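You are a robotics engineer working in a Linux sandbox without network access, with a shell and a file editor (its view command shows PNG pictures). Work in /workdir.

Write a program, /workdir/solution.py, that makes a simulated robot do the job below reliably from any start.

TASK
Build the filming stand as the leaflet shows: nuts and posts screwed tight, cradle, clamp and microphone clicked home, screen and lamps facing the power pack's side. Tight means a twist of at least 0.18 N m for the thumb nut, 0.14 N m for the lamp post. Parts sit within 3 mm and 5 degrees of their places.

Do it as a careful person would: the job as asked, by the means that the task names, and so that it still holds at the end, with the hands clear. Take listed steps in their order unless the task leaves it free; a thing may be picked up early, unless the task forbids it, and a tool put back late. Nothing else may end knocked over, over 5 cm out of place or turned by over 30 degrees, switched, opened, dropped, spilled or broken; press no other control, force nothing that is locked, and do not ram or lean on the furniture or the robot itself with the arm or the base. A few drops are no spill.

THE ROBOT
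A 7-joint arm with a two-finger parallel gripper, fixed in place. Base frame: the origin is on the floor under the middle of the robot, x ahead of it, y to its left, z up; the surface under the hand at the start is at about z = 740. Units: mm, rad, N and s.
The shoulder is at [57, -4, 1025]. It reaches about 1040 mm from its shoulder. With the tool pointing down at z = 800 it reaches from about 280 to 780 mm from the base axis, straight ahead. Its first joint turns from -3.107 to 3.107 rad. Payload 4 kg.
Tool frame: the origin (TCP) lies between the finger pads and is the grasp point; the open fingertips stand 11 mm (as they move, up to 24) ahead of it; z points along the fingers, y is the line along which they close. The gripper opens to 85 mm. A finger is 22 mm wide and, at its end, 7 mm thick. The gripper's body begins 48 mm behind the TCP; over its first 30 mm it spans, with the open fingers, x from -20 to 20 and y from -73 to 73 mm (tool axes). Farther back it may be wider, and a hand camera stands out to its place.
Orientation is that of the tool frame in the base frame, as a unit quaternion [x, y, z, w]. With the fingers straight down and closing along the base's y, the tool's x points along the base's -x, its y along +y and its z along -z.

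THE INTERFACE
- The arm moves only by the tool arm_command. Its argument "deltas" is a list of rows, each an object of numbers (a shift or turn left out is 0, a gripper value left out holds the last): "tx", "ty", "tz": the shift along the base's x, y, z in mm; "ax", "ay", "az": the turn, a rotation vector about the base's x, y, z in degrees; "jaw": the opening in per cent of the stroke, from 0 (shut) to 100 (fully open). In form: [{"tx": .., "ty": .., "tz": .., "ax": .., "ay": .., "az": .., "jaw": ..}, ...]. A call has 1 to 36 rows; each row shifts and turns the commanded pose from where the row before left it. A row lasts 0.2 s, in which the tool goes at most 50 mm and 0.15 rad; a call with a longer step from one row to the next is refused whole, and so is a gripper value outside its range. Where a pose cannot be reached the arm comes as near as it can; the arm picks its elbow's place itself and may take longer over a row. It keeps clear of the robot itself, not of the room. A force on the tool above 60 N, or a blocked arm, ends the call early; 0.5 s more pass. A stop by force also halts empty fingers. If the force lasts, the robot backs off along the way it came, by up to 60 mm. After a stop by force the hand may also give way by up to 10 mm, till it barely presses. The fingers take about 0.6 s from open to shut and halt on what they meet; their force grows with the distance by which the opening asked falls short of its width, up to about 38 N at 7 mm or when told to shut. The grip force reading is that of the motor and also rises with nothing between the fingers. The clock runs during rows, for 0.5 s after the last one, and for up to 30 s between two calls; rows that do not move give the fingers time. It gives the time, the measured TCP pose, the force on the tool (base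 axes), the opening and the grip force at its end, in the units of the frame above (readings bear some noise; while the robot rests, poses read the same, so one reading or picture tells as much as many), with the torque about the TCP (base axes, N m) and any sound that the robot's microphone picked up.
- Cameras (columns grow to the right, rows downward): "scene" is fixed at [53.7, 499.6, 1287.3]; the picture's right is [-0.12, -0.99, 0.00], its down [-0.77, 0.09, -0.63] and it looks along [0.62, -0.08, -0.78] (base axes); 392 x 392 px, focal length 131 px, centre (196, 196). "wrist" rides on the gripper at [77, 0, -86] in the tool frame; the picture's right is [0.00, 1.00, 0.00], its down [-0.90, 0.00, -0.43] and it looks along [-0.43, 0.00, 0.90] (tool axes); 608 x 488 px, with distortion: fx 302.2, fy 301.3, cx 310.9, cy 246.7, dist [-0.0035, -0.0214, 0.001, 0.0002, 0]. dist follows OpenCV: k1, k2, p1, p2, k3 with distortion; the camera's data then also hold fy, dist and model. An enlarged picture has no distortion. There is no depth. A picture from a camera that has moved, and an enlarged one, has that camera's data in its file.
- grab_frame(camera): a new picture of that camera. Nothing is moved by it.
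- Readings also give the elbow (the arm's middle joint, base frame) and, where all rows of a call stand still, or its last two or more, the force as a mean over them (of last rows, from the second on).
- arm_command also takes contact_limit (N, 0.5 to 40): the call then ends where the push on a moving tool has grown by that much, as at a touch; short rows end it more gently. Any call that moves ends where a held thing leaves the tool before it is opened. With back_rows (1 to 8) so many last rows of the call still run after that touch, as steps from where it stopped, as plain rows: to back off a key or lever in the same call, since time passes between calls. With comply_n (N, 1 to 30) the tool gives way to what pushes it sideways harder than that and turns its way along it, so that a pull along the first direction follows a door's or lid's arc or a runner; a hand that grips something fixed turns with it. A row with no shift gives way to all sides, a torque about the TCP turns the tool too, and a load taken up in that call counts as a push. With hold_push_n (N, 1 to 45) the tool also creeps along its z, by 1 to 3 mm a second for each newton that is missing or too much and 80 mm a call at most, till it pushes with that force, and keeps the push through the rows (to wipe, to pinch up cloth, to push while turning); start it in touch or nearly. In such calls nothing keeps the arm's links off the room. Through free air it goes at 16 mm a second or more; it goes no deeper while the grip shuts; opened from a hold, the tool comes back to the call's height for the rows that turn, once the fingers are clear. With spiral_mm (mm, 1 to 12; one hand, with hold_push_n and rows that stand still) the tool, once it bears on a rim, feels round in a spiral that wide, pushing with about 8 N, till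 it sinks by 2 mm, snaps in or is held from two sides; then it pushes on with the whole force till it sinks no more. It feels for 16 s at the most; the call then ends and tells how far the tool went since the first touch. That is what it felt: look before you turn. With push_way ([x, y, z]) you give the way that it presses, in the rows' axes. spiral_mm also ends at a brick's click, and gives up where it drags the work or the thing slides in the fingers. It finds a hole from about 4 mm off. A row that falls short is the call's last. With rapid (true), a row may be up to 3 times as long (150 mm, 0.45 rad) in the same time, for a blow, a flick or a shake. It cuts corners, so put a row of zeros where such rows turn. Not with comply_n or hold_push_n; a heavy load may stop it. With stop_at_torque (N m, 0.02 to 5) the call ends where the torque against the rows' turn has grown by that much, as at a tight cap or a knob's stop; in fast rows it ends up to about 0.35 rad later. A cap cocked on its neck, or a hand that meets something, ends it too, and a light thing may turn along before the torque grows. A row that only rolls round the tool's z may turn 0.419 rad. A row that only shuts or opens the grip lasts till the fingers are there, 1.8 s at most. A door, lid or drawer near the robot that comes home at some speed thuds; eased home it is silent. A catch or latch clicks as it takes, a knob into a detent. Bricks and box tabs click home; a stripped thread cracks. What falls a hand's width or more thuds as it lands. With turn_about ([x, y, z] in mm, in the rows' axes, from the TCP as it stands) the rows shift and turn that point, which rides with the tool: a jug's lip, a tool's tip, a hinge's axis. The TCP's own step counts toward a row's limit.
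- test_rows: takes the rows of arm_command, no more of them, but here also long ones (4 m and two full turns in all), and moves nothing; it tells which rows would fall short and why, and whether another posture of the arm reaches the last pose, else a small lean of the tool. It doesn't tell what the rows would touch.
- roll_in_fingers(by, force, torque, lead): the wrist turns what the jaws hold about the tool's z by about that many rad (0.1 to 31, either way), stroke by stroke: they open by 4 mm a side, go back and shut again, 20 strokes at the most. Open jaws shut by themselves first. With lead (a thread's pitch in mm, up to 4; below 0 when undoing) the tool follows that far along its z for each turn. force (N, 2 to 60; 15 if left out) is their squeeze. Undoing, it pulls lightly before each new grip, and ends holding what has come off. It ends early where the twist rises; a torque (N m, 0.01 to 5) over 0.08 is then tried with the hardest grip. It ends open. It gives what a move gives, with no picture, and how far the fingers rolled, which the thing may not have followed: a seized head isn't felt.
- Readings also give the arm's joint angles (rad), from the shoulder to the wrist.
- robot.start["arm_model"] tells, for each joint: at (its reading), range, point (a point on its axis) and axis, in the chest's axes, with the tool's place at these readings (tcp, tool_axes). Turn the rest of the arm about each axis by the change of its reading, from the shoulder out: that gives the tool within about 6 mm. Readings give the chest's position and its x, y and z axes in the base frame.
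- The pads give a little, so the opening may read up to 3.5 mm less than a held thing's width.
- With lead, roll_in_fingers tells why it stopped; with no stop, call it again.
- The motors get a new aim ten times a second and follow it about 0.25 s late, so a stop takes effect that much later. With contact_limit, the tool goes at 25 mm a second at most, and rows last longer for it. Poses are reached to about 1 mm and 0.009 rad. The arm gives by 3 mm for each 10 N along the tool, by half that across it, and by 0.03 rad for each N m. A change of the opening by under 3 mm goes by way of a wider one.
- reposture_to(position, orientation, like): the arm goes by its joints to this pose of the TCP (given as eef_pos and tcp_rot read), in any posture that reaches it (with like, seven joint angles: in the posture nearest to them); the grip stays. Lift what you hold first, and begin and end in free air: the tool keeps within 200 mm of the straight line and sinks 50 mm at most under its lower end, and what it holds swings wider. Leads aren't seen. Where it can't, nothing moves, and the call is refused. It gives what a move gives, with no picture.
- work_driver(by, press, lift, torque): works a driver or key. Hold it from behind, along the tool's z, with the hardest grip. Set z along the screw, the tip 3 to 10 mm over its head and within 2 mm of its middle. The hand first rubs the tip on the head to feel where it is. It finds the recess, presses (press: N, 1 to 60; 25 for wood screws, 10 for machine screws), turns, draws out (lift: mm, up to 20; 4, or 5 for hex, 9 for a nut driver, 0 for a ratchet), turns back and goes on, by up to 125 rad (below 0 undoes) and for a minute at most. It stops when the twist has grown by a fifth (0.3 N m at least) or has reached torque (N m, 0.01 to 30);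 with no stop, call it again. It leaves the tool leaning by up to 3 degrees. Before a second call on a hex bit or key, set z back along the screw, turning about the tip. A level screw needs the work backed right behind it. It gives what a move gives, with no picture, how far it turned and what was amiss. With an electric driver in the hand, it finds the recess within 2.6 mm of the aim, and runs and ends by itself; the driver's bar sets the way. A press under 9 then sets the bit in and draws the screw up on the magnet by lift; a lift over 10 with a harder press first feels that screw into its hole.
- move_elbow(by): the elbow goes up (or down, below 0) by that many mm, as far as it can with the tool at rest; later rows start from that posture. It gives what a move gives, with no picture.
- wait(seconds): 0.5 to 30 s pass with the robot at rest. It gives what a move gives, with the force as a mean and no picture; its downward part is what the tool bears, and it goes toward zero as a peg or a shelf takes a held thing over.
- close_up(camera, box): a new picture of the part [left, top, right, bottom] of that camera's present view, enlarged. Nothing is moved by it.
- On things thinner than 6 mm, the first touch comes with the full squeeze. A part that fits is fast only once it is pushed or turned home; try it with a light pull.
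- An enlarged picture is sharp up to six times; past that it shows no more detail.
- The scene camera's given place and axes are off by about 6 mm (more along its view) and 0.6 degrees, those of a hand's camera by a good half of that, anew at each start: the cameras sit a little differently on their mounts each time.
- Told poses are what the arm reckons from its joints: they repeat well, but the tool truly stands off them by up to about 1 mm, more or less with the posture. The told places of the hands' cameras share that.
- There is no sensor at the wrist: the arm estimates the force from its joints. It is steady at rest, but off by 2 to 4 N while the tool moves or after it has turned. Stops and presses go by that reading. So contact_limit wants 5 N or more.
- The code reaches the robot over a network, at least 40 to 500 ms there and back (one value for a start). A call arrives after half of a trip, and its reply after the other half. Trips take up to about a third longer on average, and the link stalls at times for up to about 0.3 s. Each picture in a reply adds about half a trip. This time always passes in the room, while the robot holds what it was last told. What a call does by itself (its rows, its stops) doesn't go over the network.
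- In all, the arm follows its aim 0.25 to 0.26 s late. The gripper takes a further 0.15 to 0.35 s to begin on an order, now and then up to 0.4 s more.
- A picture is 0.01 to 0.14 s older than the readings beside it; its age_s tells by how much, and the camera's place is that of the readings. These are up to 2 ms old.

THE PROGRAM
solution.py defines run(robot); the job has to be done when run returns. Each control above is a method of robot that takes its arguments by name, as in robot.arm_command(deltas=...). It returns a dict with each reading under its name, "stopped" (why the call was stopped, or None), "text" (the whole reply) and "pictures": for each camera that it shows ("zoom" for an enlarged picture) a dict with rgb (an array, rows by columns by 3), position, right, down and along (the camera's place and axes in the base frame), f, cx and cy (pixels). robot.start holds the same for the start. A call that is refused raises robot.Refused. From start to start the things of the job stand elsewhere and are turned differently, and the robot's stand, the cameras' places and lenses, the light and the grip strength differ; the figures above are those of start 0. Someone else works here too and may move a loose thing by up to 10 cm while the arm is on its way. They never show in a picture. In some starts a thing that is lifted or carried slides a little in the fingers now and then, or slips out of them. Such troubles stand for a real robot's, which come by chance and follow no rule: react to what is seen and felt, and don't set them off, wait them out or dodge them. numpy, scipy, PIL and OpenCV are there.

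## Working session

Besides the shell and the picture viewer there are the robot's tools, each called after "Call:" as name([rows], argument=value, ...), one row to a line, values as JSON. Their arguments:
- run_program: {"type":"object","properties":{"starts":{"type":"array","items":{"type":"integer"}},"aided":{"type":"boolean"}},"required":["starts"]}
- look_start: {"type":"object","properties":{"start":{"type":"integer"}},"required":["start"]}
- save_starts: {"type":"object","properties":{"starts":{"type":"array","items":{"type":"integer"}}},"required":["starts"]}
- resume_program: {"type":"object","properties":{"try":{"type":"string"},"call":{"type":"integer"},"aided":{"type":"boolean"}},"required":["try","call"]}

Start 0 reads:
time: 0.0
eef_pos: [423.3, 92.0, 1088.7]
tcp_rot: [0.0, 1.0, -0.001, 0.0]
force: [0.0, 0.0, 0.0]
wrist_torque: [0.0, 0.0, 0.0]
gripper_width: 85.2
finger_force: 0.1
joint angles: [-0.665, 0.415, -1.342, 1.529, 0.407, 1.52, 2.461]
elbow: [183.1, -110.0, 1411.9]
chest position: [-0.1, 0.0, 1025.0]
chest axes: [[1.0, 0.0004, 0.0], [-0.0004, 1.0, 0.0], [0.0, 0.0, 1.0]]
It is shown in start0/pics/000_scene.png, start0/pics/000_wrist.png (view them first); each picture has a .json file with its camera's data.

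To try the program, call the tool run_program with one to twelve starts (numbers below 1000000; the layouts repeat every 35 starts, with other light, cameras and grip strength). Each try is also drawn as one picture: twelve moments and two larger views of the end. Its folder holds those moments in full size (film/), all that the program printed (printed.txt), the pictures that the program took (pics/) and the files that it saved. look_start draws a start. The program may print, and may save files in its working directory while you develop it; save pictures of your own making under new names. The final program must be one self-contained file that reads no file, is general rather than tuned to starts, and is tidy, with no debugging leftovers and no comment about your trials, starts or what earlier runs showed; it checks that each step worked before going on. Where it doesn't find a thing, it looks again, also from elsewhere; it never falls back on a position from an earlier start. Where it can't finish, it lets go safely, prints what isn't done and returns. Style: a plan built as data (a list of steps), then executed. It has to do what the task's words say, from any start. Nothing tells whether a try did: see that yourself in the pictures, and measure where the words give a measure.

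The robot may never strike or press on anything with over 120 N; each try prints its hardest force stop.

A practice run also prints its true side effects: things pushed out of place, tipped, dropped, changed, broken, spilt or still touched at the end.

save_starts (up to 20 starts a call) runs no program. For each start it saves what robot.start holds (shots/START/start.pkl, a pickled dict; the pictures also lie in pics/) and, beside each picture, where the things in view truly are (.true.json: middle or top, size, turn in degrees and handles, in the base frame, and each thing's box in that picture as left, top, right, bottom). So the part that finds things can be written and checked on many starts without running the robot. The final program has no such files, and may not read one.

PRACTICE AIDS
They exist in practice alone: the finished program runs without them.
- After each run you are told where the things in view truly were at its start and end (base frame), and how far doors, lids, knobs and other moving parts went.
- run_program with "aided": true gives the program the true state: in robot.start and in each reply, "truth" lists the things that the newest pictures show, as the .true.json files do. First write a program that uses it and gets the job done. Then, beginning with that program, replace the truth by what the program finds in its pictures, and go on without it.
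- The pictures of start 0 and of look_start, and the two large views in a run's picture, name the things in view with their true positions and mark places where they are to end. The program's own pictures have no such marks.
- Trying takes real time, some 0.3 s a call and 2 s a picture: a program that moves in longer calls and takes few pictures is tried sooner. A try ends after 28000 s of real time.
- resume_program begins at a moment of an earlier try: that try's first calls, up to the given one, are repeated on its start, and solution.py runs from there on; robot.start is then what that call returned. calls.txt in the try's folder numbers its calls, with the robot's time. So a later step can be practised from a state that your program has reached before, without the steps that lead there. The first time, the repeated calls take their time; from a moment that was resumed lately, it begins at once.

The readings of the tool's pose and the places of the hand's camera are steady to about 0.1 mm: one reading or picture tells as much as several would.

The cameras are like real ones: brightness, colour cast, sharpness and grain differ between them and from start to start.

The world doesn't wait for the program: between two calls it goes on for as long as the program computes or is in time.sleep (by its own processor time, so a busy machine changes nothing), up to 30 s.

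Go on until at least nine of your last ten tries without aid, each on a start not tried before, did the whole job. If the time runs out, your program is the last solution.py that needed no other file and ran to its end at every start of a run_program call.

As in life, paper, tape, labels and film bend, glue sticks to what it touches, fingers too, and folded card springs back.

```bash
cd /workdir && ls -laR . | head -50 && cat start0/pics/*.json; nproc; free -g; python3 -c "import sys,cv2,numpy,scipy;print(sys.version,cv2.__version__,numpy.__version__,scipy.__version__)"
```

```text
.:
total 16
drwxr-xr-x  4 agent agent 4096 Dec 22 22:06 .
drwxr-xr-x 22 root  root  4096 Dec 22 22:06 ..
drwxr-xr-x  2 agent agent 4096 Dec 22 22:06 pics
drwxr-xr-x  3 agent agent 4096 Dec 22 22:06 start0

./pics:
total 8
drwxr-xr-x 2 agent agent 4096 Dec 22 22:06 .
drwxr-xr-x 4 agent agent 4096 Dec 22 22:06 ..

./start0:
total 12
drwxr-xr-x 3 agent agent 4096 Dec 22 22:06 .
drwxr-xr-x 4 agent agent 4096 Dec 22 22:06 ..
drwxr-xr-x 2 agent agent 4096 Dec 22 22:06 pics

./start0/pics:
total 680
drwxr-xr-x 2 agent agent   4096 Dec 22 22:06 .
drwxr-xr-x 3 agent agent   4096 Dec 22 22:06 ..
-rw-r--r-- 1 agent agent    194 Jan  1  1970 000_scene.json
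-rw-r--r-- 1 agent agent 216725 Jan  1  1970 000_scene.png
-rw-r--r-- 1 agent agent    271 Jan  1  1970 000_wrist.json
-rw-r--r-- 1 agent agent 461797 Jan  1  1970 000_wrist.png
{"position": [53.7, 499.6, 1287.3], "right": [-0.1213, -0.9926, 0.0], "down": [-0.7742, 0.0946, -0.6258], "along": [0.6212, -0.0759, -0.78], "f": 131.4, "cx": 196.0, "cy": 196.0, "age_s": 0.136}{"position": [347.5, 91.2, 1175.3], "right": [0.0002, 1.0, -0.0018], "down": [0.9025, 0.0006, 0.4307], "along": [0.4307, -0.0017, -0.9025], "f": 302.2, "cx": 310.9, "cy": 246.7, "fy": 301.3, "dist": [-0.0035, -0.0214, 0.001, 0.0002, 0], "model": "radial", "age_s": 0.131}2
               total        used        free      shared  buff/cache   available
Mem:               3           0           3           0           0           3
Swap:              0           0           0
3.13.15 (main, Aug  5 2026, 12:25:43) [GCC 15.3.0] 4.12.0 2.3.5 1.16.1
```

View /workdir/start0/pics/000_scene.png

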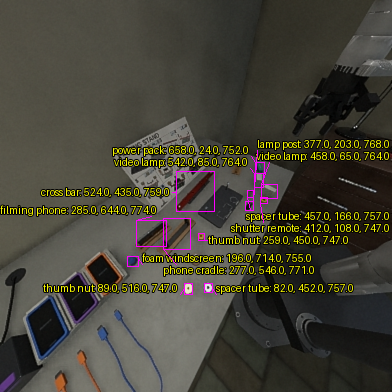

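View /workdir/start0/pics/000_wrist.png

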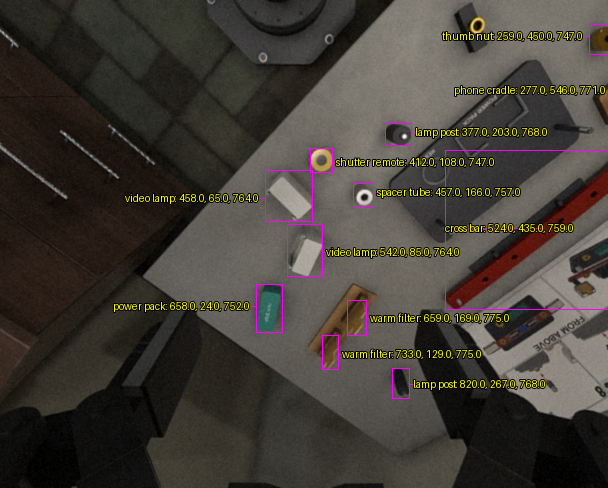

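Call:
save_starts(starts=[0,1,2,3,4,5,6,7,8,9,10,11,12,13,14,15,16,17,18,19])

```text
shots/0: start.pkl, pics/000_scene.true.json, pics/000_wrist.true.json
shots/1: start.pkl, pics/000_scene.true.json, pics/000_wrist.true.json
shots/2: start.pkl, pics/000_scene.true.json, pics/000_wrist.true.json
shots/3: start.pkl, pics/000_scene.true.json, pics/000_wrist.true.json
shots/4: start.pkl, pics/000_scene.true.json, pics/000_wrist.true.json
shots/5: start.pkl, pics/000_scene.true.json, pics/000_wrist.true.json
shots/6: start.pkl, pics/000_scene.true.json, pics/000_wrist.true.json
shots/7: start.pkl, pics/000_scene.true.json, pics/000_wrist.true.json
shots/8: start.pkl, pics/000_scene.true.json, pics/000_wrist.true.json
shots/9: start.pkl, pics/000_scene.true.json, pics/000_wrist.true.json
shots/10: start.pkl, pics/000_scene.true.json, pics/000_wrist.true.json
shots/11: start.pkl, pics/000_scene.true.json, pics/000_wrist.true.json
shots/12: start.pkl, pics/000_scene.true.json, pics/000_wrist.true.json
shots/13: start.pkl, pics/000_scene.true.json, pics/000_wrist.true.json
shots/14: start.pkl, pics/000_scene.true.json, pics/000_wrist.true.json
shots/15: start.pkl, pics/000_scene.true.json, pics/000_wrist.true.json
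shots/16: start.pkl, pics/000_scene.true.json, pics/000_wrist.true.json
shots/17: start.pkl, pics/000_scene.true.json, pics/000_wrist.true.json
shots/18: start.pkl, pics/000_scene.true.json, pics/000_wrist.true.json
shots/19: start.pkl, pics/000_scene.true.json, pics/000_wrist.true.json
```

Call:
look_start(start=1)

```text
time: 0.0
eef_pos: [467.5, 98.1, 1088.5]
tcp_rot: [-0.001, 1.0, 0.0, 0.0]
force: [0.0, 0.0, 0.0]
wrist_torque: [0.0, 0.0, 0.0]
gripper_width: 85.3
finger_force: 0.1
joint angles: [-0.504, 0.49, -1.211, 1.396, 0.457, 1.56, 2.475]
elbow: [224.9, -102.0, 1399.1]
chest position: [-0.2, 0.1, 1024.6]
chest axes: [[1.0, 0.0004, 0.0], [-0.0004, 1.0, 0.0], [0.0, 0.0, 1.0]]
pictures: runs/002_start1/pics/000_scene.png, runs/002_start1/pics/000_wrist.png
```

```bash
cd /workdir && cat shots/0/pics/000_scene.true.json; echo; cat shots/0/pics/000_wrist.true.json; echo; python3 -c "
import pickle
s=pickle.load(open('shots/0/start.pkl','rb'))
for k,v in s.items():
    if k!='pictures': print(k,v)
    else:
        for c,p in v.items(): print(c,{a:(b if a!='rgb' else b.shape) for a,b in p.items()})
"
```

```text
{"time_s": 0.0, "things": [{"name": "cross bar", "centre": [524.0, 435.0, 759.0], "size": [326.0, 30.0, 17.0], "yaw": -41.0, "tilt": 0, "foot_top_z": [751.0, 768.0], "box": [176, 171, 214, 211]}, {"name": "spacer tube", "centre": [457.0, 166.0, 757.0], "size": [22.0, 22.0, 35.0], "yaw": 136.0, "tilt": 0, "foot_top_z": [740.0, 775.0], "box": [247, 190, 253, 197]}, {"name": "video lamp", "centre": [542.0, 85.0, 764.0], "size": [56.0, 34.0, 48.0], "yaw": -22.0, "tilt": 0, "foot_top_z": [740.0, 788.0], "box": [254, 173, 263, 187]}, {"name": "warm filter", "centre": [659.0, 169.0, 775.0], "size": [50.0, 2.0, 58.0], "yaw": -28.0, "tilt": 0, "foot_top_z": [746.0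, 804.0]}, {"name": "spacer tube", "centre": [82.0, 452.0, 757.0], "size": [22.0, 22.0, 35.0], "yaw": -16.0, "tilt": 0, "foot_top_z": [740.0, 775.0], "box": [204, 283, 212, 292]}, {"name": "video lamp", "centre": [458.0, 65.0, 764.0], "size": [56.0, 34.0, 48.0], "yaw": 44.0, "tilt": 0, "foot_top_z": [740.0, 788.0], "box": [261, 184, 277, 198]}, {"name": "warm filter", "centre": [733.0, 129.0, 775.0], "size": [50.0, 2.0, 58.0], "yaw": -28.0, "tilt": 0, "foot_top_z": [746.0, 804.0]}, {"name": "filming phone", "centre": [285.0, 644.0, 774.0], "size": [122.0, 8.0, 57.0], "yaw": -51.0, "tilt": 0, "foot_top_z": [746.0, 803.0], "box": [136, 220, 166, 246]}, {"name": "foam windscreen", "centre": [196.0, 714.0, 755.0], "size": [30.0, 30.0, 31.0], "yaw": -131.0, "tilt": 0, "foot_top_z": [740.0, 771.0], "box": [127, 256, 138, 266]}, {"name": "power pack", "centre": [658.0, 24.0, 752.0], "size": [80.0, 30.0, 24.0], "yaw": 169.0, "tilt": 0, "foot_top_z": [740.0, 764.0], "box": [255, 162, 264, 173]}, {"name": "shutter remote", "centre": [412.0, 108.0, 747.0], "size": [30.0, 30.0, 15.0], "yaw": -109.0, "tilt": 0, "foot_top_z": [740.0, 755.0], "box": [260, 197, 267, 203]}, {"name": "thumb nut", "centre": [259.0, 450.0, 747.0], "size": [28.0, 28.0, 15.0], "yaw": -47.0, "tilt": 0, "foot_top_z": [740.0, 755.0], "box": [198, 233, 204, 240]}, {"name": "lamp post", "centre": [377.0, 203.0, 768.0], "size": [23.0, 23.0, 56.0], "yaw": -102.0, "tilt": 0, "foot_top_z": [740.0, 795.0], "box": [245, 201, 253, 210]}, {"name": "thumb nut", "centre": [89.0, 516.0, 747.0], "size": [28.0, 28.0, 15.0], "yaw": -115.0, "tilt": 0, "foot_top_z": [740.0, 755.0], "box": [184, 283, 192, 294]}, {"name": "lamp post", "centre": [820.0, 267.0, 768.0], "size": [23.0, 23.0, 56.0], "yaw": -135.0, "tilt": 0, "foot_top_z":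 [740.0, 795.0]}, {"name": "phone cradle", "centre": [277.0, 546.0, 771.0], "size": [138.0, 22.0, 52.0], "yaw": -45.0, "tilt": 0, "foot_top_z": [745.0, 797.0], "box": [163, 218, 190, 249]}]}
{"time_s": 0.0, "things": [{"name": "cross bar", "centre": [524.0, 435.0, 759.0], "size": [326.0, 30.0, 17.0], "yaw": -41.0, "tilt": 0, "foot_top_z": [751.0, 768.0], "box": [445, 150, 640, 309]}, {"name": "spacer tube", "centre": [457.0, 166.0, 757.0], "size": [22.0, 22.0, 35.0], "yaw": 136.0, "tilt": 0, "foot_top_z": [740.0, 775.0], "box": [353, 183, 373, 206]}, {"name": "video lamp", "centre": [542.0, 85.0, 764.0], "size": [56.0, 34.0, 48.0], "yaw": -22.0, "tilt": 0, "foot_top_z": [740.0, 788.0], "box": [287, 224, 322, 276]}, {"name": "warm filter", "centre": [659.0, 169.0, 775.0], "size": [50.0, 2.0, 58.0], "yaw": -28.0, "tilt": 0, "foot_top_z": [746.0, 804.0], "box": [347, 300, 366, 335]}, {"name": "spacer tube", "centre": [82.0, 452.0, 757.0], "size": [22.0, 22.0, 35.0], "yaw": -16.0, "tilt": 0, "foot_top_z": [740.0, 775.0]}, {"name": "video lamp", "centre": [458.0, 65.0, 764.0], "size": [56.0, 34.0, 48.0], "yaw": 44.0, "tilt": 0, "foot_top_z": [740.0, 788.0], "box": [265, 170, 312, 221]}, {"name": "warm filter", "centre": [733.0, 129.0, 775.0], "size": [50.0, 2.0, 58.0], "yaw": -28.0, "tilt": 0, "foot_top_z": [746.0, 804.0], "box": [322, 335, 338, 369]}, {"name": "filming phone", "centre": [285.0, 644.0, 774.0], "size": [122.0, 8.0, 57.0], "yaw": -51.0, "tilt": 0, "foot_top_z": [746.0, 803.0]}, {"name": "foam windscreen", "centre": [196.0, 714.0, 755.0], "size": [30.0, 30.0, 31.0], "yaw": -131.0, "tilt": 0, "foot_top_z": [740.0, 771.0]}, {"name": "power pack", "centre": [658.0, 24.0, 752.0], "size": [80.0, 30.0, 24.0], "yaw": 169.0, "tilt": 0, "foot_top_z": [740.0, 764.0], "box":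 [256, 284, 282, 332]}, {"name": "shutter remote", "centre": [412.0, 108.0, 747.0], "size": [30.0, 30.0, 15.0], "yaw": -109.0, "tilt": 0, "foot_top_z": [740.0, 755.0], "box": [310, 148, 332, 172]}, {"name": "thumb nut", "centre": [259.0, 450.0, 747.0], "size": [28.0, 28.0, 15.0], "yaw": -47.0, "tilt": 0, "foot_top_z": [740.0, 755.0], "box": [589, 24, 620, 54]}, {"name": "lamp post", "centre": [377.0, 203.0, 768.0], "size": [23.0, 23.0, 56.0], "yaw": -102.0, "tilt": 0, "foot_top_z": [740.0, 795.0], "box": [385, 123, 411, 145]}, {"name": "thumb nut", "centre": [89.0, 516.0, 747.0], "size": [28.0, 28.0, 15.0], "yaw": -115.0, "tilt": 0, "foot_top_z": [740.0, 755.0]}, {"name": "lamp post", "centre": [820.0, 267.0, 768.0], "size": [23.0, 23.0, 56.0], "yaw": -135.0, "tilt": 0, "foot_top_z": [740.0, 795.0], "box": [392, 368, 409, 398]}, {"name": "phone cradle", "centre": [277.0, 546.0, 771.0], "size": [138.0, 22.0, 52.0], "yaw": -45.0, "tilt": 0, "foot_top_z": [745.0, 797.0], "box": [618, 71, 645, 107]}]}
stopped None
text time: 0.0
eef_pos: [423.3, 92.0, 1088.7]
tcp_rot: [0.0, 1.0, -0.001, 0.0]
force: [0.0, 0.0, 0.0]
wrist_torque: [0.0, 0.0, 0.0]
gripper_width: 85.2
finger_force: 0.1
joint angles: [-0.665, 0.415, -1.342, 1.529, 0.407, 1.52, 2.461]
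elbow: [183.1, -110.0, 1411.9]
chest position: [-0.1, 0.0, 1025.0]
chest axes: [[1.0, 0.0004, 0.0], [-0.0004, 1.0, 0.0], [0.0, 0.0, 1.0]]
time 0.0
eef_pos [423.3, 92.0, 1088.7]
tcp_rot [0.0, 1.0, -0.001, 0.0]
force [0.0, 0.0, 0.0]
wrist_torque [0.0, 0.0, 0.0]
gripper_width 85.2
finger_force 0.1
joint angles [-0.665, 0.415, -1.342, 1.529, 0.407, 1.52, 2.461]
elbow [183.1, -110.0, 1411.9]
chest position [-0.1, 0.0, 1025.0]
chest axes [[1.0, 0.0004, 0.0], [-0.0004, 1.0, 0.0], [0.0, 0.0, 1.0]]
scene {'position': array([  53.7,  499.6, 1287.3]), 'right': array([-0.1213, -0.9926,  0.    ]), 'down': array([-0.7742,  0.0946, -0.6258]), 'along': array([ 0.6212, -0.0759, -0.78  ]), 'f': 131.4, 'cx': 196.0, 'cy': 196.0, 'age_s': 0.136, 'rgb': (392, 392, 3)}
wrist {'position': array([ 347.5,   91.2, 1175.3]), 'right': array([ 2.0e-04,  1.0e+00, -1.8e-03]), 'down': array([9.025e-01, 6.000e-04, 4.307e-01]), 'along': array([ 0.4307, -0.0017, -0.9025]), 'f': 302.2, 'cx': 310.9, 'cy': 246.7, 'fy': 301.3, 'dist': array([-0.0035, -0.0214,  0.001 ,  0.0002,  0.    ]), 'model': 'radial', 'age_s': 0.131, 'rgb': (488, 608, 3)}
arm_model {'at': [-0.66567, 0.41609, -1.34286, 1.52856, 0.40736, 1.51948, 2.46179], 'range': [[-3.05433, 3.05433], [-2.19911, 2.19911], [-3.05433, 3.05433], [0.03491, 2.53073], [-3.05433, 3.05433], [-2.04204, 2.04204], [-3.05433, 3.05433]], 'point': [[60.0, 0.0, -128.4], [56.7, -4.2, 0.0], [119.6, -61.8, 192.4], [182.9, -109.6, 387.4], [341.3, 25.8, 378.9], [423.5, 92.4, 373.4], [423.4, 92.1, 205.9]], 'axis': [[0.0, 0.0, 1.0], [0.6176, 0.7865, 0.0], [-0.3179, 0.2496, -0.9147], [-0.5613, 0.728, 0.3937], [-0.7769, -0.6274, 0.0526], [-0.6284, 0.7779, -0.002], [-0.0003, 0.0024, 1.0]], 'slides': [False, False, False, False, False, False, False], 'tcp': [423.4, 91.8, 63.9], 'tool_axes':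 [[-1.0, 0.0004, -0.0003], [0.0004, 1.0, -0.0024], [0.0003, -0.0024, -1.0]]}
```

View /workdir/runs/002_start1/pics/000_scene.png

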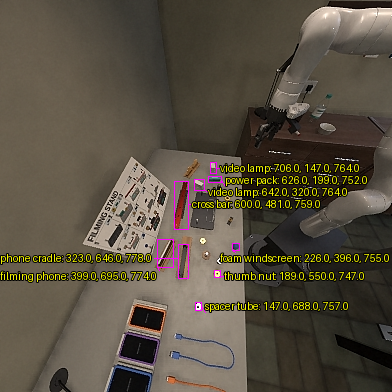

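View /workdir/runs/002_start1/pics/000_wrist.png

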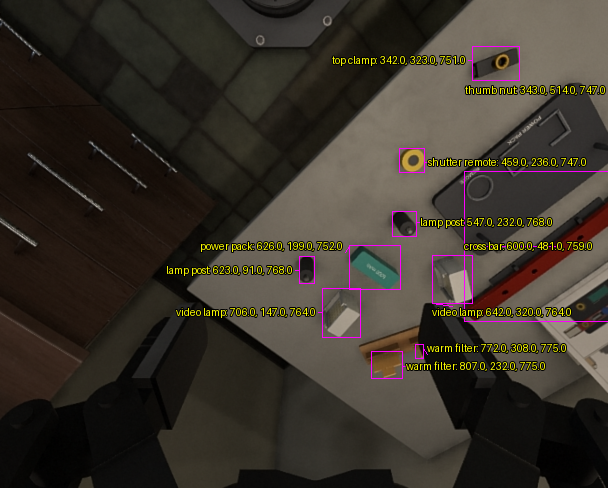

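Call:
save_starts(starts=[20,21,22,23,24,25,26,27,28,29,30,31,32,33,34,35,36,37,38,39])

```text
shots/20: start.pkl, pics/000_scene.true.json, pics/000_wrist.true.json
shots/21: start.pkl, pics/000_scene.true.json, pics/000_wrist.true.json
shots/22: start.pkl, pics/000_scene.true.json, pics/000_wrist.true.json
shots/23: start.pkl, pics/000_scene.true.json, pics/000_wrist.true.json
shots/24: start.pkl, pics/000_scene.true.json, pics/000_wrist.true.json
shots/25: start.pkl, pics/000_scene.true.json, pics/000_wrist.true.json
shots/26: start.pkl, pics/000_scene.true.json, pics/000_wrist.true.json
shots/27: start.pkl, pics/000_scene.true.json, pics/000_wrist.true.json
shots/28: start.pkl, pics/000_scene.true.json, pics/000_wrist.true.json
shots/29: start.pkl, pics/000_scene.true.json, pics/000_wrist.true.json
shots/30: start.pkl, pics/000_scene.true.json, pics/000_wrist.true.json
shots/31: start.pkl, pics/000_scene.true.json, pics/000_wrist.true.json
shots/32: start.pkl, pics/000_scene.true.json, pics/000_wrist.true.json
shots/33: start.pkl, pics/000_scene.true.json, pics/000_wrist.true.json
shots/34: start.pkl, pics/000_scene.true.json, pics/000_wrist.true.json
shots/35: start.pkl, pics/000_scene.true.json, pics/000_wrist.true.json
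shots/36: start.pkl, pics/000_scene.true.json, pics/000_wrist.true.json
shots/37: start.pkl, pics/000_scene.true.json, pics/000_wrist.true.json
shots/38: start.pkl, pics/000_scene.true.json, pics/000_wrist.true.json
shots/39: start.pkl, pics/000_scene.true.json, pics/000_wrist.true.json
```

```bash
cd /workdir && cat > ls_truth.py <<'E'
import json,pickle,sys
for s in range(40):
    st=pickle.load(open(f'shots/{s}/start.pkl','rb'))
    t=json.load(open(f'shots/{s}/pics/000_scene.true.json'))['things']
    print(s,st['eef_pos'],st['pictures']['scene']['position'],st['pictures']['scene']['f'],st['pictures']['wrist']['f'],st['chest position'],len(t))
    if s<6 or s==35:
      for x in sorted(t,key=lambda x:x['name']): print('   ',{k:v for k,v in x.items() if k!='box'})
E
python3 ls_truth.py
```

```text
0 [423.3, 92.0, 1088.7] [  53.7  499.6 1287.3] 131.4 302.2 [-0.1, 0.0, 1025.0] 16
    {'name': 'cross bar', 'centre': [524.0, 435.0, 759.0], 'size': [326.0, 30.0, 17.0], 'yaw': -41.0, 'tilt': 0, 'foot_top_z': [751.0, 768.0]}
    {'name': 'filming phone', 'centre': [285.0, 644.0, 774.0], 'size': [122.0, 8.0, 57.0], 'yaw': -51.0, 'tilt': 0, 'foot_top_z': [746.0, 803.0]}
    {'name': 'foam windscreen', 'centre': [196.0, 714.0, 755.0], 'size': [30.0, 30.0, 31.0], 'yaw': -131.0, 'tilt': 0, 'foot_top_z': [740.0, 771.0]}
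    {'name': 'lamp post', 'centre': [377.0, 203.0, 768.0], 'size': [23.0, 23.0, 56.0], 'yaw': -102.0, 'tilt': 0, 'foot_top_z': [740.0, 795.0]}
    {'name': 'lamp post', 'centre': [820.0, 267.0, 768.0], 'size': [23.0, 23.0, 56.0], 'yaw': -135.0, 'tilt': 0, 'foot_top_z': [740.0, 795.0]}
    {'name': 'phone cradle', 'centre': [277.0, 546.0, 771.0], 'size': [138.0, 22.0, 52.0], 'yaw': -45.0, 'tilt': 0, 'foot_top_z': [745.0, 797.0]}
    {'name': 'power pack', 'centre': [658.0, 24.0, 752.0], 'size': [80.0, 30.0, 24.0], 'yaw': 169.0, 'tilt': 0, 'foot_top_z': [740.0, 764.0]}
    {'name': 'shutter remote', 'centre': [412.0, 108.0, 747.0], 'size': [30.0, 30.0, 15.0], 'yaw': -109.0, 'tilt': 0, 'foot_top_z': [740.0, 755.0]}
    {'name': 'spacer tube', 'centre': [457.0, 166.0, 757.0], 'size': [22.0, 22.0, 35.0], 'yaw': 136.0, 'tilt': 0, 'foot_top_z': [740.0, 775.0]}
    {'name': 'spacer tube', 'centre': [82.0, 452.0, 757.0], 'size': [22.0, 22.0, 35.0], 'yaw': -16.0, 'tilt': 0, 'foot_top_z': [740.0, 775.0]}
    {'name': 'thumb nut', 'centre': [259.0, 450.0, 747.0], 'size': [28.0, 28.0, 15.0], 'yaw': -47.0, 'tilt': 0, 'foot_top_z': [740.0, 755.0]}
    {'name': 'thumb nut', 'centre': [89.0, 516.0, 747.0], 'size': [28.0, 28.0, 15.0], 'yaw': -115.0, 'tilt': 0, 'foot_top_z': [740.0, 755.0]}
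    {'name': 'video lamp', 'centre': [542.0, 85.0, 764.0], 'size': [56.0, 34.0, 48.0], 'yaw': -22.0, 'tilt': 0, 'foot_top_z': [740.0, 788.0]}
    {'name': 'video lamp', 'centre': [458.0, 65.0, 764.0], 'size': [56.0, 34.0, 48.0], 'yaw': 44.0, 'tilt': 0, 'foot_top_z': [740.0, 788.0]}
    {'name': 'warm filter', 'centre': [659.0, 169.0, 775.0], 'size': [50.0, 2.0, 58.0], 'yaw': -28.0, 'tilt': 0, 'foot_top_z': [746.0, 804.0]}
    {'name': 'warm filter', 'centre': [733.0, 129.0, 775.0], 'size': [50.0, 2.0, 58.0], 'yaw': -28.0, 'tilt': 0, 'foot_top_z': [746.0, 804.0]}
1 [467.5, 98.1, 1088.5] [ 222.6  648.2 1446.9] 134.8 302.2 [-0.2, 0.1, 1024.6] 16
    {'name': 'cross bar', 'centre': [600.0, 481.0, 759.0], 'size': [326.0, 30.0, 17.0], 'yaw': -42.0, 'tilt': 0, 'foot_top_z': [751.0, 768.0]}
    {'name': 'filming phone', 'centre': [399.0, 695.0, 774.0], 'size': [122.0, 8.0, 57.0], 'yaw': -59.0, 'tilt': 0, 'foot_top_z': [746.0, 803.0]}
    {'name': 'foam windscreen', 'centre': [226.0, 396.0, 755.0], 'size': [30.0, 30.0, 31.0], 'yaw': 123.0, 'tilt': 0, 'foot_top_z': [740.0, 771.0]}
    {'name': 'lamp post', 'centre': [623.0, 91.0, 768.0], 'size': [23.0, 23.0, 56.0], 'yaw': -117.0, 'tilt': 0, 'foot_top_z': [740.0, 795.0]}
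    {'name': 'lamp post', 'centre': [547.0, 232.0, 768.0], 'size': [23.0, 23.0, 56.0], 'yaw': -136.0, 'tilt': 0, 'foot_top_z': [740.0, 795.0]}
    {'name': 'phone cradle', 'centre': [323.0, 646.0, 778.0], 'size': [138.0, 22.0, 52.0], 'yaw': 138.0, 'tilt': 0, 'foot_top_z': [752.0, 804.0]}
    {'name': 'power pack', 'centre': [626.0, 199.0, 752.0], 'size': [80.0, 30.0, 24.0], 'yaw': -127.0, 'tilt': 0, 'foot_top_z': [740.0, 764.0]}
    {'name': 'shutter remote', 'centre': [459.0, 236.0, 747.0], 'size': [30.0, 30.0, 15.0], 'yaw': -148.0, 'tilt': 0, 'foot_top_z': [740.0, 755.0]}
    {'name': 'spacer tube', 'centre': [147.0, 688.0, 757.0], 'size': [22.0, 22.0, 35.0], 'yaw': 80.0, 'tilt': 0, 'foot_top_z': [740.0, 775.0]}
    {'name': 'thumb nut', 'centre': [343.0, 514.0, 747.0], 'size': [28.0, 28.0, 15.0], 'yaw': -87.0, 'tilt': 0, 'foot_top_z': [740.0, 755.0]}
    {'name': 'thumb nut', 'centre': [189.0, 550.0, 747.0], 'size': [28.0, 28.0, 15.0], 'yaw': 49.0, 'tilt': 0, 'foot_top_z': [740.0, 755.0]}
    {'name': 'top clamp', 'centre': [342.0, 323.0, 751.0], 'size': [50.0, 17.0, 23.0], 'yaw': 111.0, 'tilt': 0, 'foot_top_z': [740.0, 763.0]}
    {'name': 'video lamp', 'centre': [642.0, 320.0, 764.0], 'size': [56.0, 34.0, 48.0], 'yaw': 22.0, 'tilt': 0, 'foot_top_z': [740.0, 788.0]}
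    {'name': 'video lamp', 'centre': [706.0, 147.0, 764.0], 'size': [56.0, 34.0, 48.0], 'yaw': -34.0, 'tilt': 0, 'foot_top_z': [740.0, 788.0]}
    {'name': 'warm filter', 'centre': [772.0, 308.0, 775.0], 'size': [50.0, 2.0, 58.0], 'yaw': -66.0, 'tilt': 0, 'foot_top_z': [746.0, 804.0]}
    {'name': 'warm filter', 'centre': [807.0, 232.0, 775.0], 'size': [50.0, 2.0, 58.0], 'yaw': -66.0, 'tilt': 0, 'foot_top_z': [746.0, 804.0]}
2 [431.0, 126.6, 997.6] [ 222.2 -495.  1289.7] 156.6 302.2 [0.1, -0.1, 1024.8] 16
    {'name': 'bar rest', 'centre': [502.0, 478.0, 745.0], 'size': [50.0, 200.0, 11.0], 'yaw': 46.0, 'tilt': 0, 'foot_top_z': [740.0, 751.0]}
    {'name': 'cross bar', 'centre': [502.0, 478.0, 759.0], 'size': [326.0, 30.0, 17.0], 'yaw': -44.0, 'tilt': 0, 'foot_top_z': [751.0, 768.0]}
    {'name': 'filming phone', 'centre': [342.0, 680.0, 774.0], 'size': [122.0, 8.0, 57.0], 'yaw': -37.0, 'tilt': 0, 'foot_top_z': [746.0, 803.0]}
    {'name': 'filter block', 'centre': [718.0, 359.0, 750.0], 'size': [160.0, 50.0, 20.0], 'yaw': -48.0, 'tilt': 0, 'foot_top_z': [740.0, 760.0]}
    {'name': 'lamp post', 'centre': [645.0, 160.0, 768.0], 'size': [23.0, 23.0, 56.0], 'yaw': 166.0, 'tilt': 0, 'foot_top_z': [740.0, 795.0]}
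    {'name': 'lamp post', 'centre': [698.0, 181.0, 768.0], 'size': [23.0, 23.0, 56.0], 'yaw': 88.0, 'tilt': 0, 'foot_top_z': [740.0, 795.0]}
    {'name': 'phone cradle', 'centre': [253.0, 635.0, 771.0], 'size': [138.0, 22.0, 52.0], 'yaw': -42.0, 'tilt': 0, 'foot_top_z': [745.0, 797.0]}
    {'name': 'power pack', 'centre': [543.0, 241.0, 752.0], 'size': [80.0, 30.0, 24.0], 'yaw': -122.0, 'tilt': 0, 'foot_top_z': [740.0, 764.0]}
    {'name': 'shutter remote', 'centre': [469.0, 137.0, 747.0], 'size': [30.0, 30.0, 15.0], 'yaw': 54.0, 'tilt': 0, 'foot_top_z': [740.0, 755.0]}
    {'name': 'spacer tube', 'centre': [352.0, 297.0, 757.0], 'size': [22.0, 22.0, 35.0], 'yaw': 175.0, 'tilt': 0, 'foot_top_z': [740.0, 775.0]}
    {'name': 'stand foot', 'centre': [411.0, 398.0, 776.0], 'size': [230.0, 130.0, 71.0], 'yaw': -45.0, 'tilt': 0, 'foot_top_z': [740.0, 811.0]}
    {'name': 'thumb nut', 'centre': [362.0, 223.0, 747.0], 'size': [28.0, 28.0, 15.0], 'yaw': 9.0, 'tilt': 0, 'foot_top_z': [740.0, 755.0]}
    {'name': 'video lamp', 'centre': [258.0, 355.0, 764.0], 'size': [56.0, 34.0, 48.0], 'yaw': -102.0, 'tilt': 0, 'foot_top_z': [740.0, 788.0]}
    {'name': 'video lamp', 'centre': [784.0, 226.0, 764.0], 'size': [56.0, 34.0, 48.0], 'yaw': -82.0, 'tilt': 0, 'foot_top_z': [740.0, 788.0]}
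    {'name': 'warm filter', 'centre': [690.0, 390.0, 775.0], 'size': [50.0, 2.0, 58.0], 'yaw': -48.0, 'tilt': 0, 'foot_top_z': [746.0, 804.0]}
    {'name': 'warm filter', 'centre': [746.0, 328.0, 775.0], 'size': [50.0, 2.0, 58.0], 'yaw': -48.0, 'tilt': 0, 'foot_top_z': [746.0, 804.0]}
3 [-44.9, 456.7, 1034.0] [ 398.8  648.  1446.5] 169.8 302.2 [-0.1, 0.0, 1024.7] 16
    {'name': 'cross bar', 'centre': [471.0, 557.0, 759.0], 'size': [326.0, 30.0, 17.0], 'yaw': -41.0, 'tilt': 0, 'foot_top_z': [751.0, 768.0]}
    {'name': 'filming phone', 'centre': [252.0, 803.0, 774.0], 'size': [122.0, 8.0, 57.0], 'yaw': -43.0, 'tilt': 0, 'foot_top_z': [746.0, 803.0]}
    {'name': 'foam windscreen', 'centre': [13.0, 643.0, 755.0], 'size': [30.0, 30.0, 31.0], 'yaw': -38.0, 'tilt': 0, 'foot_top_z': [740.0, 771.0]}
    {'name': 'lamp post', 'centre': [247.0, 409.0, 768.0], 'size': [23.0, 23.0, 56.0], 'yaw': 104.0, 'tilt': 0, 'foot_top_z': [740.0, 795.0]}
    {'name': 'lamp post', 'centre': [436.0, 264.0, 768.0], 'size': [23.0, 23.0, 56.0], 'yaw': 63.0, 'tilt': 0, 'foot_top_z': [740.0, 795.0]}
    {'name': 'microphone', 'centre': [148.0, 597.0, 769.0], 'size': [19.0, 19.0, 49.0], 'yaw': -24.0, 'tilt': 0, 'foot_top_z': [745.0, 794.0]}
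    {'name': 'phone cradle', 'centre': [185.0, 725.0, 771.0], 'size': [138.0, 22.0, 52.0], 'yaw': -41.0, 'tilt': 0, 'foot_top_z': [745.0, 797.0]}
    {'name': 'power pack', 'centre': [495.0, 349.0, 752.0], 'size': [80.0, 30.0, 24.0], 'yaw': -146.0, 'tilt': 0, 'foot_top_z': [740.0, 764.0]}
    {'name': 'shutter remote', 'centre': [720.0, 401.0, 747.0], 'size': [30.0, 30.0, 15.0], 'yaw': -131.0, 'tilt': 0, 'foot_top_z': [740.0, 755.0]}
    {'name': 'spacer tube', 'centre': [57.0, 593.0, 757.0], 'size': [22.0, 22.0, 35.0], 'yaw': 133.0, 'tilt': 0, 'foot_top_z': [740.0, 775.0]}
    {'name': 'spacer tube', 'centre': [234.0, 346.0, 757.0], 'size': [22.0, 22.0, 35.0], 'yaw': 122.0, 'tilt': 0, 'foot_top_z': [740.0, 775.0]}
    {'name': 'thumb nut', 'centre': [184.0, 532.0, 747.0], 'size': [28.0, 28.0, 15.0], 'yaw': -47.0, 'tilt': 0, 'foot_top_z': [740.0, 755.0]}
    {'name': 'thumb nut', 'centre': [192.0, 451.0, 747.0], 'size': [28.0, 28.0, 15.0], 'yaw': 74.0, 'tilt': 0, 'foot_top_z': [740.0, 755.0]}
    {'name': 'top clamp', 'centre': [111.0, 840.0, 751.0], 'size': [50.0, 17.0, 23.0], 'yaw': -120.0, 'tilt': 0, 'foot_top_z': [740.0, 763.0]}
    {'name': 'video lamp', 'centre': [524.0, 250.0, 764.0], 'size': [56.0, 34.0, 48.0], 'yaw': -132.0, 'tilt': 0, 'foot_top_z': [740.0, 788.0]}
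    {'name': 'video lamp', 'centre': [624.0, 250.0, 764.0], 'size': [56.0, 34.0, 48.0], 'yaw': 59.0, 'tilt': 0, 'foot_top_z': [740.0, 788.0]}
4 [404.4, 132.9, 1037.3] [  53.   499.2 1286.9] 131.4 302.2 [0.2, 0.1, 1024.7] 16
    {'name': 'cross bar', 'centre': [554.0, 467.0, 759.0], 'size': [326.0, 30.0, 17.0], 'yaw': -37.0, 'tilt': 0, 'foot_top_z': [751.0, 768.0]}
    {'name': 'filming phone', 'centre': [354.0, 685.0, 774.0], 'size': [122.0, 8.0, 57.0], 'yaw': -13.0, 'tilt': 0, 'foot_top_z': [746.0, 803.0]}
    {'name': 'foam windscreen', 'centre': [181.0, 454.0, 755.0], 'size': [30.0, 30.0, 31.0], 'yaw': -68.0, 'tilt': 0, 'foot_top_z': [740.0, 771.0]}
    {'name': 'lamp post', 'centre': [442.0, 197.0, 768.0], 'size': [23.0, 23.0, 56.0], 'yaw': 168.0, 'tilt': 0, 'foot_top_z': [740.0, 795.0]}
    {'name': 'lamp post', 'centre': [306.0, 262.0, 768.0], 'size': [23.0, 23.0, 56.0], 'yaw': -125.0, 'tilt': 0, 'foot_top_z': [740.0, 795.0]}
    {'name': 'phone cradle', 'centre': [301.0, 584.0, 771.0], 'size': [138.0, 22.0, 52.0], 'yaw': -45.0, 'tilt': 0, 'foot_top_z': [745.0, 797.0]}
    {'name': 'power pack', 'centre': [677.0, 124.0, 752.0], 'size': [80.0, 30.0, 24.0], 'yaw': 78.0, 'tilt': 0, 'foot_top_z': [740.0, 764.0]}
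    {'name': 'shutter remote', 'centre': [484.0, 78.0, 747.0], 'size': [30.0, 30.0, 15.0], 'yaw': -152.0, 'tilt': 0, 'foot_top_z': [740.0, 755.0]}
    {'name': 'spacer tube', 'centre': [323.0, 338.0, 757.0], 'size': [22.0, 22.0, 35.0], 'yaw': -95.0, 'tilt': 0, 'foot_top_z': [740.0, 775.0]}
    {'name': 'spacer tube', 'centre': [365.0, 262.0, 757.0], 'size': [22.0, 22.0, 35.0], 'yaw': -51.0, 'tilt': 0, 'foot_top_z': [740.0, 775.0]}
    {'name': 'thumb nut', 'centre': [108.0, 504.0, 747.0], 'size': [28.0, 28.0, 15.0], 'yaw': -169.0, 'tilt': 0, 'foot_top_z': [740.0, 755.0]}
    {'name': 'thumb nut', 'centre': [273.0, 492.0, 747.0], 'size': [28.0, 28.0, 15.0], 'yaw': 100.0, 'tilt': 0, 'foot_top_z': [740.0, 755.0]}
    {'name': 'video lamp', 'centre': [564.0, 177.0, 764.0], 'size': [56.0, 34.0, 48.0], 'yaw': 47.0, 'tilt': 0, 'foot_top_z': [740.0, 788.0]}
    {'name': 'video lamp', 'centre': [643.0, 251.0, 764.0], 'size': [56.0, 34.0, 48.0], 'yaw': -159.0, 'tilt': 0, 'foot_top_z': [740.0, 788.0]}
    {'name': 'warm filter', 'centre': [765.0, 297.0, 775.0], 'size': [50.0, 2.0, 58.0], 'yaw': -25.0, 'tilt': 0, 'foot_top_z': [746.0, 804.0]}
    {'name': 'warm filter', 'centre': [842.0, 262.0, 775.0], 'size': [50.0, 2.0, 58.0], 'yaw': -25.0, 'tilt': 0, 'foot_top_z': [746.0, 804.0]}
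5 [539.5, 63.7, 1015.2] [ 222.1  648.  1446.8] 164.6 302.2 [-0.2, -0.0, 1024.8] 16
    {'name': 'cross bar', 'centre': [468.0, 454.0, 759.0], 'size': [326.0, 30.0, 17.0], 'yaw': -45.0, 'tilt': 0, 'foot_top_z': [751.0, 768.0]}
    {'name': 'filming phone', 'centre': [254.0, 683.0, 774.0], 'size': [122.0, 8.0, 57.0], 'yaw': -33.0, 'tilt': 0, 'foot_top_z': [746.0, 803.0]}
    {'name': 'foam windscreen', 'centre': [43.0, 497.0, 755.0], 'size': [30.0, 30.0, 31.0], 'yaw': 144.0, 'tilt': 0, 'foot_top_z': [740.0, 771.0]}
    {'name': 'lamp post', 'centre': [647.0, 257.0, 768.0], 'size': [23.0, 23.0, 56.0], 'yaw': 164.0, 'tilt': 0, 'foot_top_z': [740.0, 795.0]}
    {'name': 'lamp post', 'centre': [530.0, 164.0, 768.0], 'size': [23.0, 23.0, 56.0], 'yaw': -124.0, 'tilt': 0, 'foot_top_z': [740.0, 795.0]}
    {'name': 'phone cradle', 'centre': [242.0, 581.0, 771.0], 'size': [138.0, 22.0, 52.0], 'yaw': -45.0, 'tilt': 0, 'foot_top_z': [745.0, 797.0]}
    {'name': 'power pack', 'centre': [830.0, 349.0, 752.0], 'size': [80.0, 30.0, 24.0], 'yaw': 22.0, 'tilt': 0, 'foot_top_z': [740.0, 764.0]}
    {'name': 'shutter remote', 'centre': [583.0, 219.0, 747.0], 'size': [30.0, 30.0, 15.0], 'yaw': 56.0, 'tilt': 0, 'foot_top_z': [740.0, 755.0]}
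    {'name': 'spacer tube', 'centre': [347.0, 222.0, 757.0], 'size': [22.0, 22.0, 35.0], 'yaw': 119.0, 'tilt': 0, 'foot_top_z': [740.0, 775.0]}
    {'name': 'spacer tube', 'centre': [149.0, 432.0, 757.0], 'size': [22.0, 22.0, 35.0], 'yaw': 152.0, 'tilt': 0, 'foot_top_z': [740.0, 775.0]}
    {'name': 'thumb nut', 'centre': [394.0, 186.0, 747.0], 'size': [28.0, 28.0, 15.0], 'yaw': -119.0, 'tilt': 0, 'foot_top_z': [740.0, 755.0]}
    {'name': 'thumb nut', 'centre': [182.0, 466.0, 747.0], 'size': [28.0, 28.0, 15.0], 'yaw': 43.0, 'tilt': 0, 'foot_top_z': [740.0, 755.0]}
    {'name': 'top clamp', 'centre': [243.0, 318.0, 751.0], 'size': [50.0, 17.0, 23.0], 'yaw': -136.0, 'tilt': 0, 'foot_top_z': [740.0, 763.0]}
    {'name': 'video lamp', 'centre': [517.0, 266.0, 764.0], 'size': [56.0, 34.0, 48.0], 'yaw': -122.0, 'tilt': 0, 'foot_top_z': [740.0, 788.0]}
    {'name': 'video lamp', 'centre': [578.0, 42.0, 764.0], 'size': [56.0, 34.0, 48.0], 'yaw': 103.0, 'tilt': 0, 'foot_top_z': [740.0, 788.0]}
    {'name': 'warm filter', 'centre': [691.0, 310.0, 775.0], 'size': [50.0, 2.0, 58.0], 'yaw': -41.0, 'tilt': 0, 'foot_top_z': [746.0, 804.0]}
6 [410.1, 224.8, 1086.7] [ 221.5  645.6 1288.3] 158.5 302.2 [-0.0, -0.1, 1024.9] 16
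7 [543.2, 18.8, 1012.4] [  53.4  499.9 1447. ] 176.9 302.2 [-0.1, 0.2, 1024.7] 16
8 [255.2, 382.6, 1062.3] [ 399.6  498.7 1446.2] 198.9 302.2 [0.1, -0.0, 1024.9] 16
9 [336.6, 314.3, 1005.0] [ 401.2 -645.  1289.1] 160.5 302.2 [-0.0, 0.0, 1024.7] 16
10 [129.4, 441.3, 1072.5] [ 399.3  498.7 1446.2] 153.8 302.2 [-0.0, -0.1, 1024.7] 16
11 [404.2, 119.2, 987.2] [ 401.6 -496.7 1447.2] 158.1 302.2 [-0.0, 0.0, 1024.8] 16
12 [289.0, 395.9, 981.6] [ 399.5 -494.9 1449. ] 177.4 302.2 [-0.1, 0.1, 1024.7] 16
13 [442.8, 122.6, 1010.0] [  52.3  648.2 1446.8] 163.3 302.2 [-0.0, -0.2, 1024.7] 16
14 [462.6, 242.6, 1083.9] [ 400.3 -494.9 1289.1] 168.4 302.2 [-0.1, -0.0, 1024.7] 13
15 [72.5, 454.1, 1062.1] [  51.7  648.1 1446.6] 201.0 302.2 [0.1, -0.1, 1024.6] 16
16 [412.5, 112.3, 1020.6] [ 398.9  647.8 1446.5] 148.8 302.2 [-0.0, -0.1, 1024.8] 14
17 [341.3, 261.1, 1001.1] [ 399.8 -495.7 1287.9] 160.7 302.2 [0.1, -0.1, 1024.9] 16
18 [542.5, 33.1, 1015.7] [ 221.7  645.4 1288.7] 202.9 302.2 [-0.1, 0.0, 1024.6] 16
19 [458.0, -38.7, 1037.1] [ 222.2  646.4 1447.8] 160.0 302.2 [0.1, -0.1, 1024.8] 16
20 [491.2, 90.7, 994.5] [ 220.6 -646.7 1447. ] 154.4 302.2 [-0.1, -0.1, 1024.8] 16
21 [536.1, 88.6, 980.2] [ 222.2 -645.8 1288.3] 173.7 302.2 [0.1, 0.0, 1024.8] 16
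22 [418.2, 319.5, 990.5] [ 221.2  647.8 1286.5] 133.5 302.2 [-0.2, -0.0, 1024.8] 16
23 [528.0, -60.3, 984.9] [  53.7  647.5 1288.1] 150.9 302.2 [-0.0, 0.0, 1024.7] 16
24 [503.7, 76.8, 1043.6] [  52.8  498.9 1446.8] 170.6 302.2 [0.1, -0.0, 1024.7] 16
25 [286.6, 359.3, 1002.5] [ 221.7  649.  1286.4] 150.2 302.2 [-0.1, 0.1, 1025.0] 16
26 [402.1, 262.0, 991.9] [ 402.6 -496.7 1287.7] 131.4 302.2 [-0.2, 0.2, 1024.8] 16
27 [477.5, 259.5, 1065.9] [  52.9  500.  1446.8] 147.9 302.2 [-0.1, 0.0, 1024.7] 16
28 [244.0, 390.9, 1077.0] [ 401.1 -496.2 1447.5] 146.5 302.2 [0.1, -0.1, 1024.8] 16
29 [412.2, 354.5, 987.9] [  53.  -497.5 1447.5] 190.1 302.2 [0.1, -0.1, 1024.9] 16
30 [447.6, -228.3, 1076.8] [  53.8  497.2 1288.4] 194.1 302.2 [-0.1, -0.1, 1025.0] 16
31 [459.9, -7.7, 1030.8] [  53.2 -495.8 1289.3] 150.2 302.2 [0.0, 0.0, 1024.8] 16
32 [209.9, 363.4, 1061.5] [ 400.  -644.3 1290.7] 174.0 302.2 [-0.0, -0.0, 1024.7] 16
33 [124.7, 355.0, 1082.4] [ 220.4  498.2 1446.3] 154.1 302.2 [-0.1, 0.0, 1024.8] 16
34 [379.7, 239.5, 1085.4] [ 400.7 -645.4 1448.2] 159.7 302.2 [0.1, -0.0, 1024.9] 16
35 [432.9, 155.5, 1025.8] [  53.   648.7 1446.9] 160.0 302.2 [-0.1, -0.0, 1024.7] 16
    {'name': 'cross bar', 'centre': [524.0, 435.0, 759.0], 'size': [326.0, 30.0, 17.0], 'yaw': -41.0, 'tilt': 0, 'foot_top_z': [751.0, 768.0]}
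    {'name': 'filming phone', 'centre': [285.0, 644.0, 774.0], 'size': [122.0, 8.0, 57.0], 'yaw': -51.0, 'tilt': 0, 'foot_top_z': [746.0, 803.0]}
    {'name': 'foam windscreen', 'centre': [196.0, 714.0, 755.0], 'size': [30.0, 30.0, 31.0], 'yaw': -131.0, 'tilt': 0, 'foot_top_z': [740.0, 771.0]}
    {'name': 'lamp post', 'centre': [377.0, 203.0, 768.0], 'size': [23.0, 23.0, 56.0], 'yaw': -102.0, 'tilt': 0, 'foot_top_z': [740.0, 795.0]}
    {'name': 'lamp post', 'centre': [820.0, 267.0, 768.0], 'size': [23.0, 23.0, 56.0], 'yaw': -135.0, 'tilt': 0, 'foot_top_z': [740.0, 795.0]}
    {'name': 'phone cradle', 'centre': [277.0, 546.0, 771.0], 'size': [138.0, 22.0, 52.0], 'yaw': -45.0, 'tilt': 0, 'foot_top_z': [745.0, 797.0]}
    {'name': 'power pack', 'centre': [658.0, 24.0, 752.0], 'size': [80.0, 30.0, 24.0], 'yaw': 169.0, 'tilt': 0, 'foot_top_z': [740.0, 764.0]}
    {'name': 'shutter remote', 'centre': [412.0, 108.0, 747.0], 'size': [30.0, 30.0, 15.0], 'yaw': -109.0, 'tilt': 0, 'foot_top_z': [740.0, 755.0]}
    {'name': 'spacer tube', 'centre': [457.0, 166.0, 757.0], 'size': [22.0, 22.0, 35.0], 'yaw': 136.0, 'tilt': 0, 'foot_top_z': [740.0, 775.0]}
    {'name': 'spacer tube', 'centre': [82.0, 452.0, 757.0], 'size': [22.0, 22.0, 35.0], 'yaw': -16.0, 'tilt': 0, 'foot_top_z': [740.0, 775.0]}
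    {'name': 'thumb nut', 'centre': [259.0, 450.0, 747.0], 'size': [28.0, 28.0, 15.0], 'yaw': -47.0, 'tilt': 0, 'foot_top_z': [740.0, 755.0]}
    {'name': 'thumb nut', 'centre': [89.0, 516.0, 747.0], 'size': [28.0, 28.0, 15.0], 'yaw': -115.0, 'tilt': 0, 'foot_top_z': [740.0, 755.0]}
    {'name': 'video lamp', 'centre': [542.0, 85.0, 764.0], 'size': [56.0, 34.0, 48.0], 'yaw': -22.0, 'tilt': 0, 'foot_top_z': [740.0, 788.0]}
    {'name': 'video lamp', 'centre': [458.0, 65.0, 764.0], 'size': [56.0, 34.0, 48.0], 'yaw': 44.0, 'tilt': 0, 'foot_top_z': [740.0, 788.0]}
    {'name': 'warm filter', 'centre': [659.0, 169.0, 775.0], 'size': [50.0, 2.0, 58.0], 'yaw': -28.0, 'tilt': 0, 'foot_top_z': [746.0, 804.0]}
    {'name': 'warm filter', 'centre': [733.0, 129.0, 775.0], 'size': [50.0, 2.0, 58.0], 'yaw': -28.0, 'tilt': 0, 'foot_top_z': [746.0, 804.0]}
36 [168.8, 428.3, 983.6] [ 220.5  648.  1446.4] 196.7 302.2 [0.2, -0.2, 1024.9] 16
37 [189.4, 419.2, 981.7] [ 399.8  499.7 1286. ] 131.4 302.2 [-0.0, -0.2, 1024.7] 16
38 [60.8, 465.9, 1065.8] [ 398.6  647.4 1286.8] 131.4 302.2 [0.1, -0.1, 1025.0] 16
39 [314.4, 320.5, 1069.2] [ 400.3  499.3 1446.1] 196.2 302.2 [-0.1, 0.1, 1024.8] 16
```

```bash
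cd /workdir && python3 -c "
import cv2,numpy as np
ims=[cv2.imread(f'shots/{s}/pics/000_wrist.png') for s in range(9)]
cv2.imwrite('pics/m_w.png',np.vstack([np.hstack(ims[i*3:i*3+3]) for i in range(3)]))
ims=[cv2.imread(f'shots/{s}/pics/000_scene.png') for s in range(12)]
cv2.imwrite('pics/m_s.png',np.vstack([np.hstack(ims[i*4:i*4+4]) for i in range(3)]))
"
```

```text
(no output)
```

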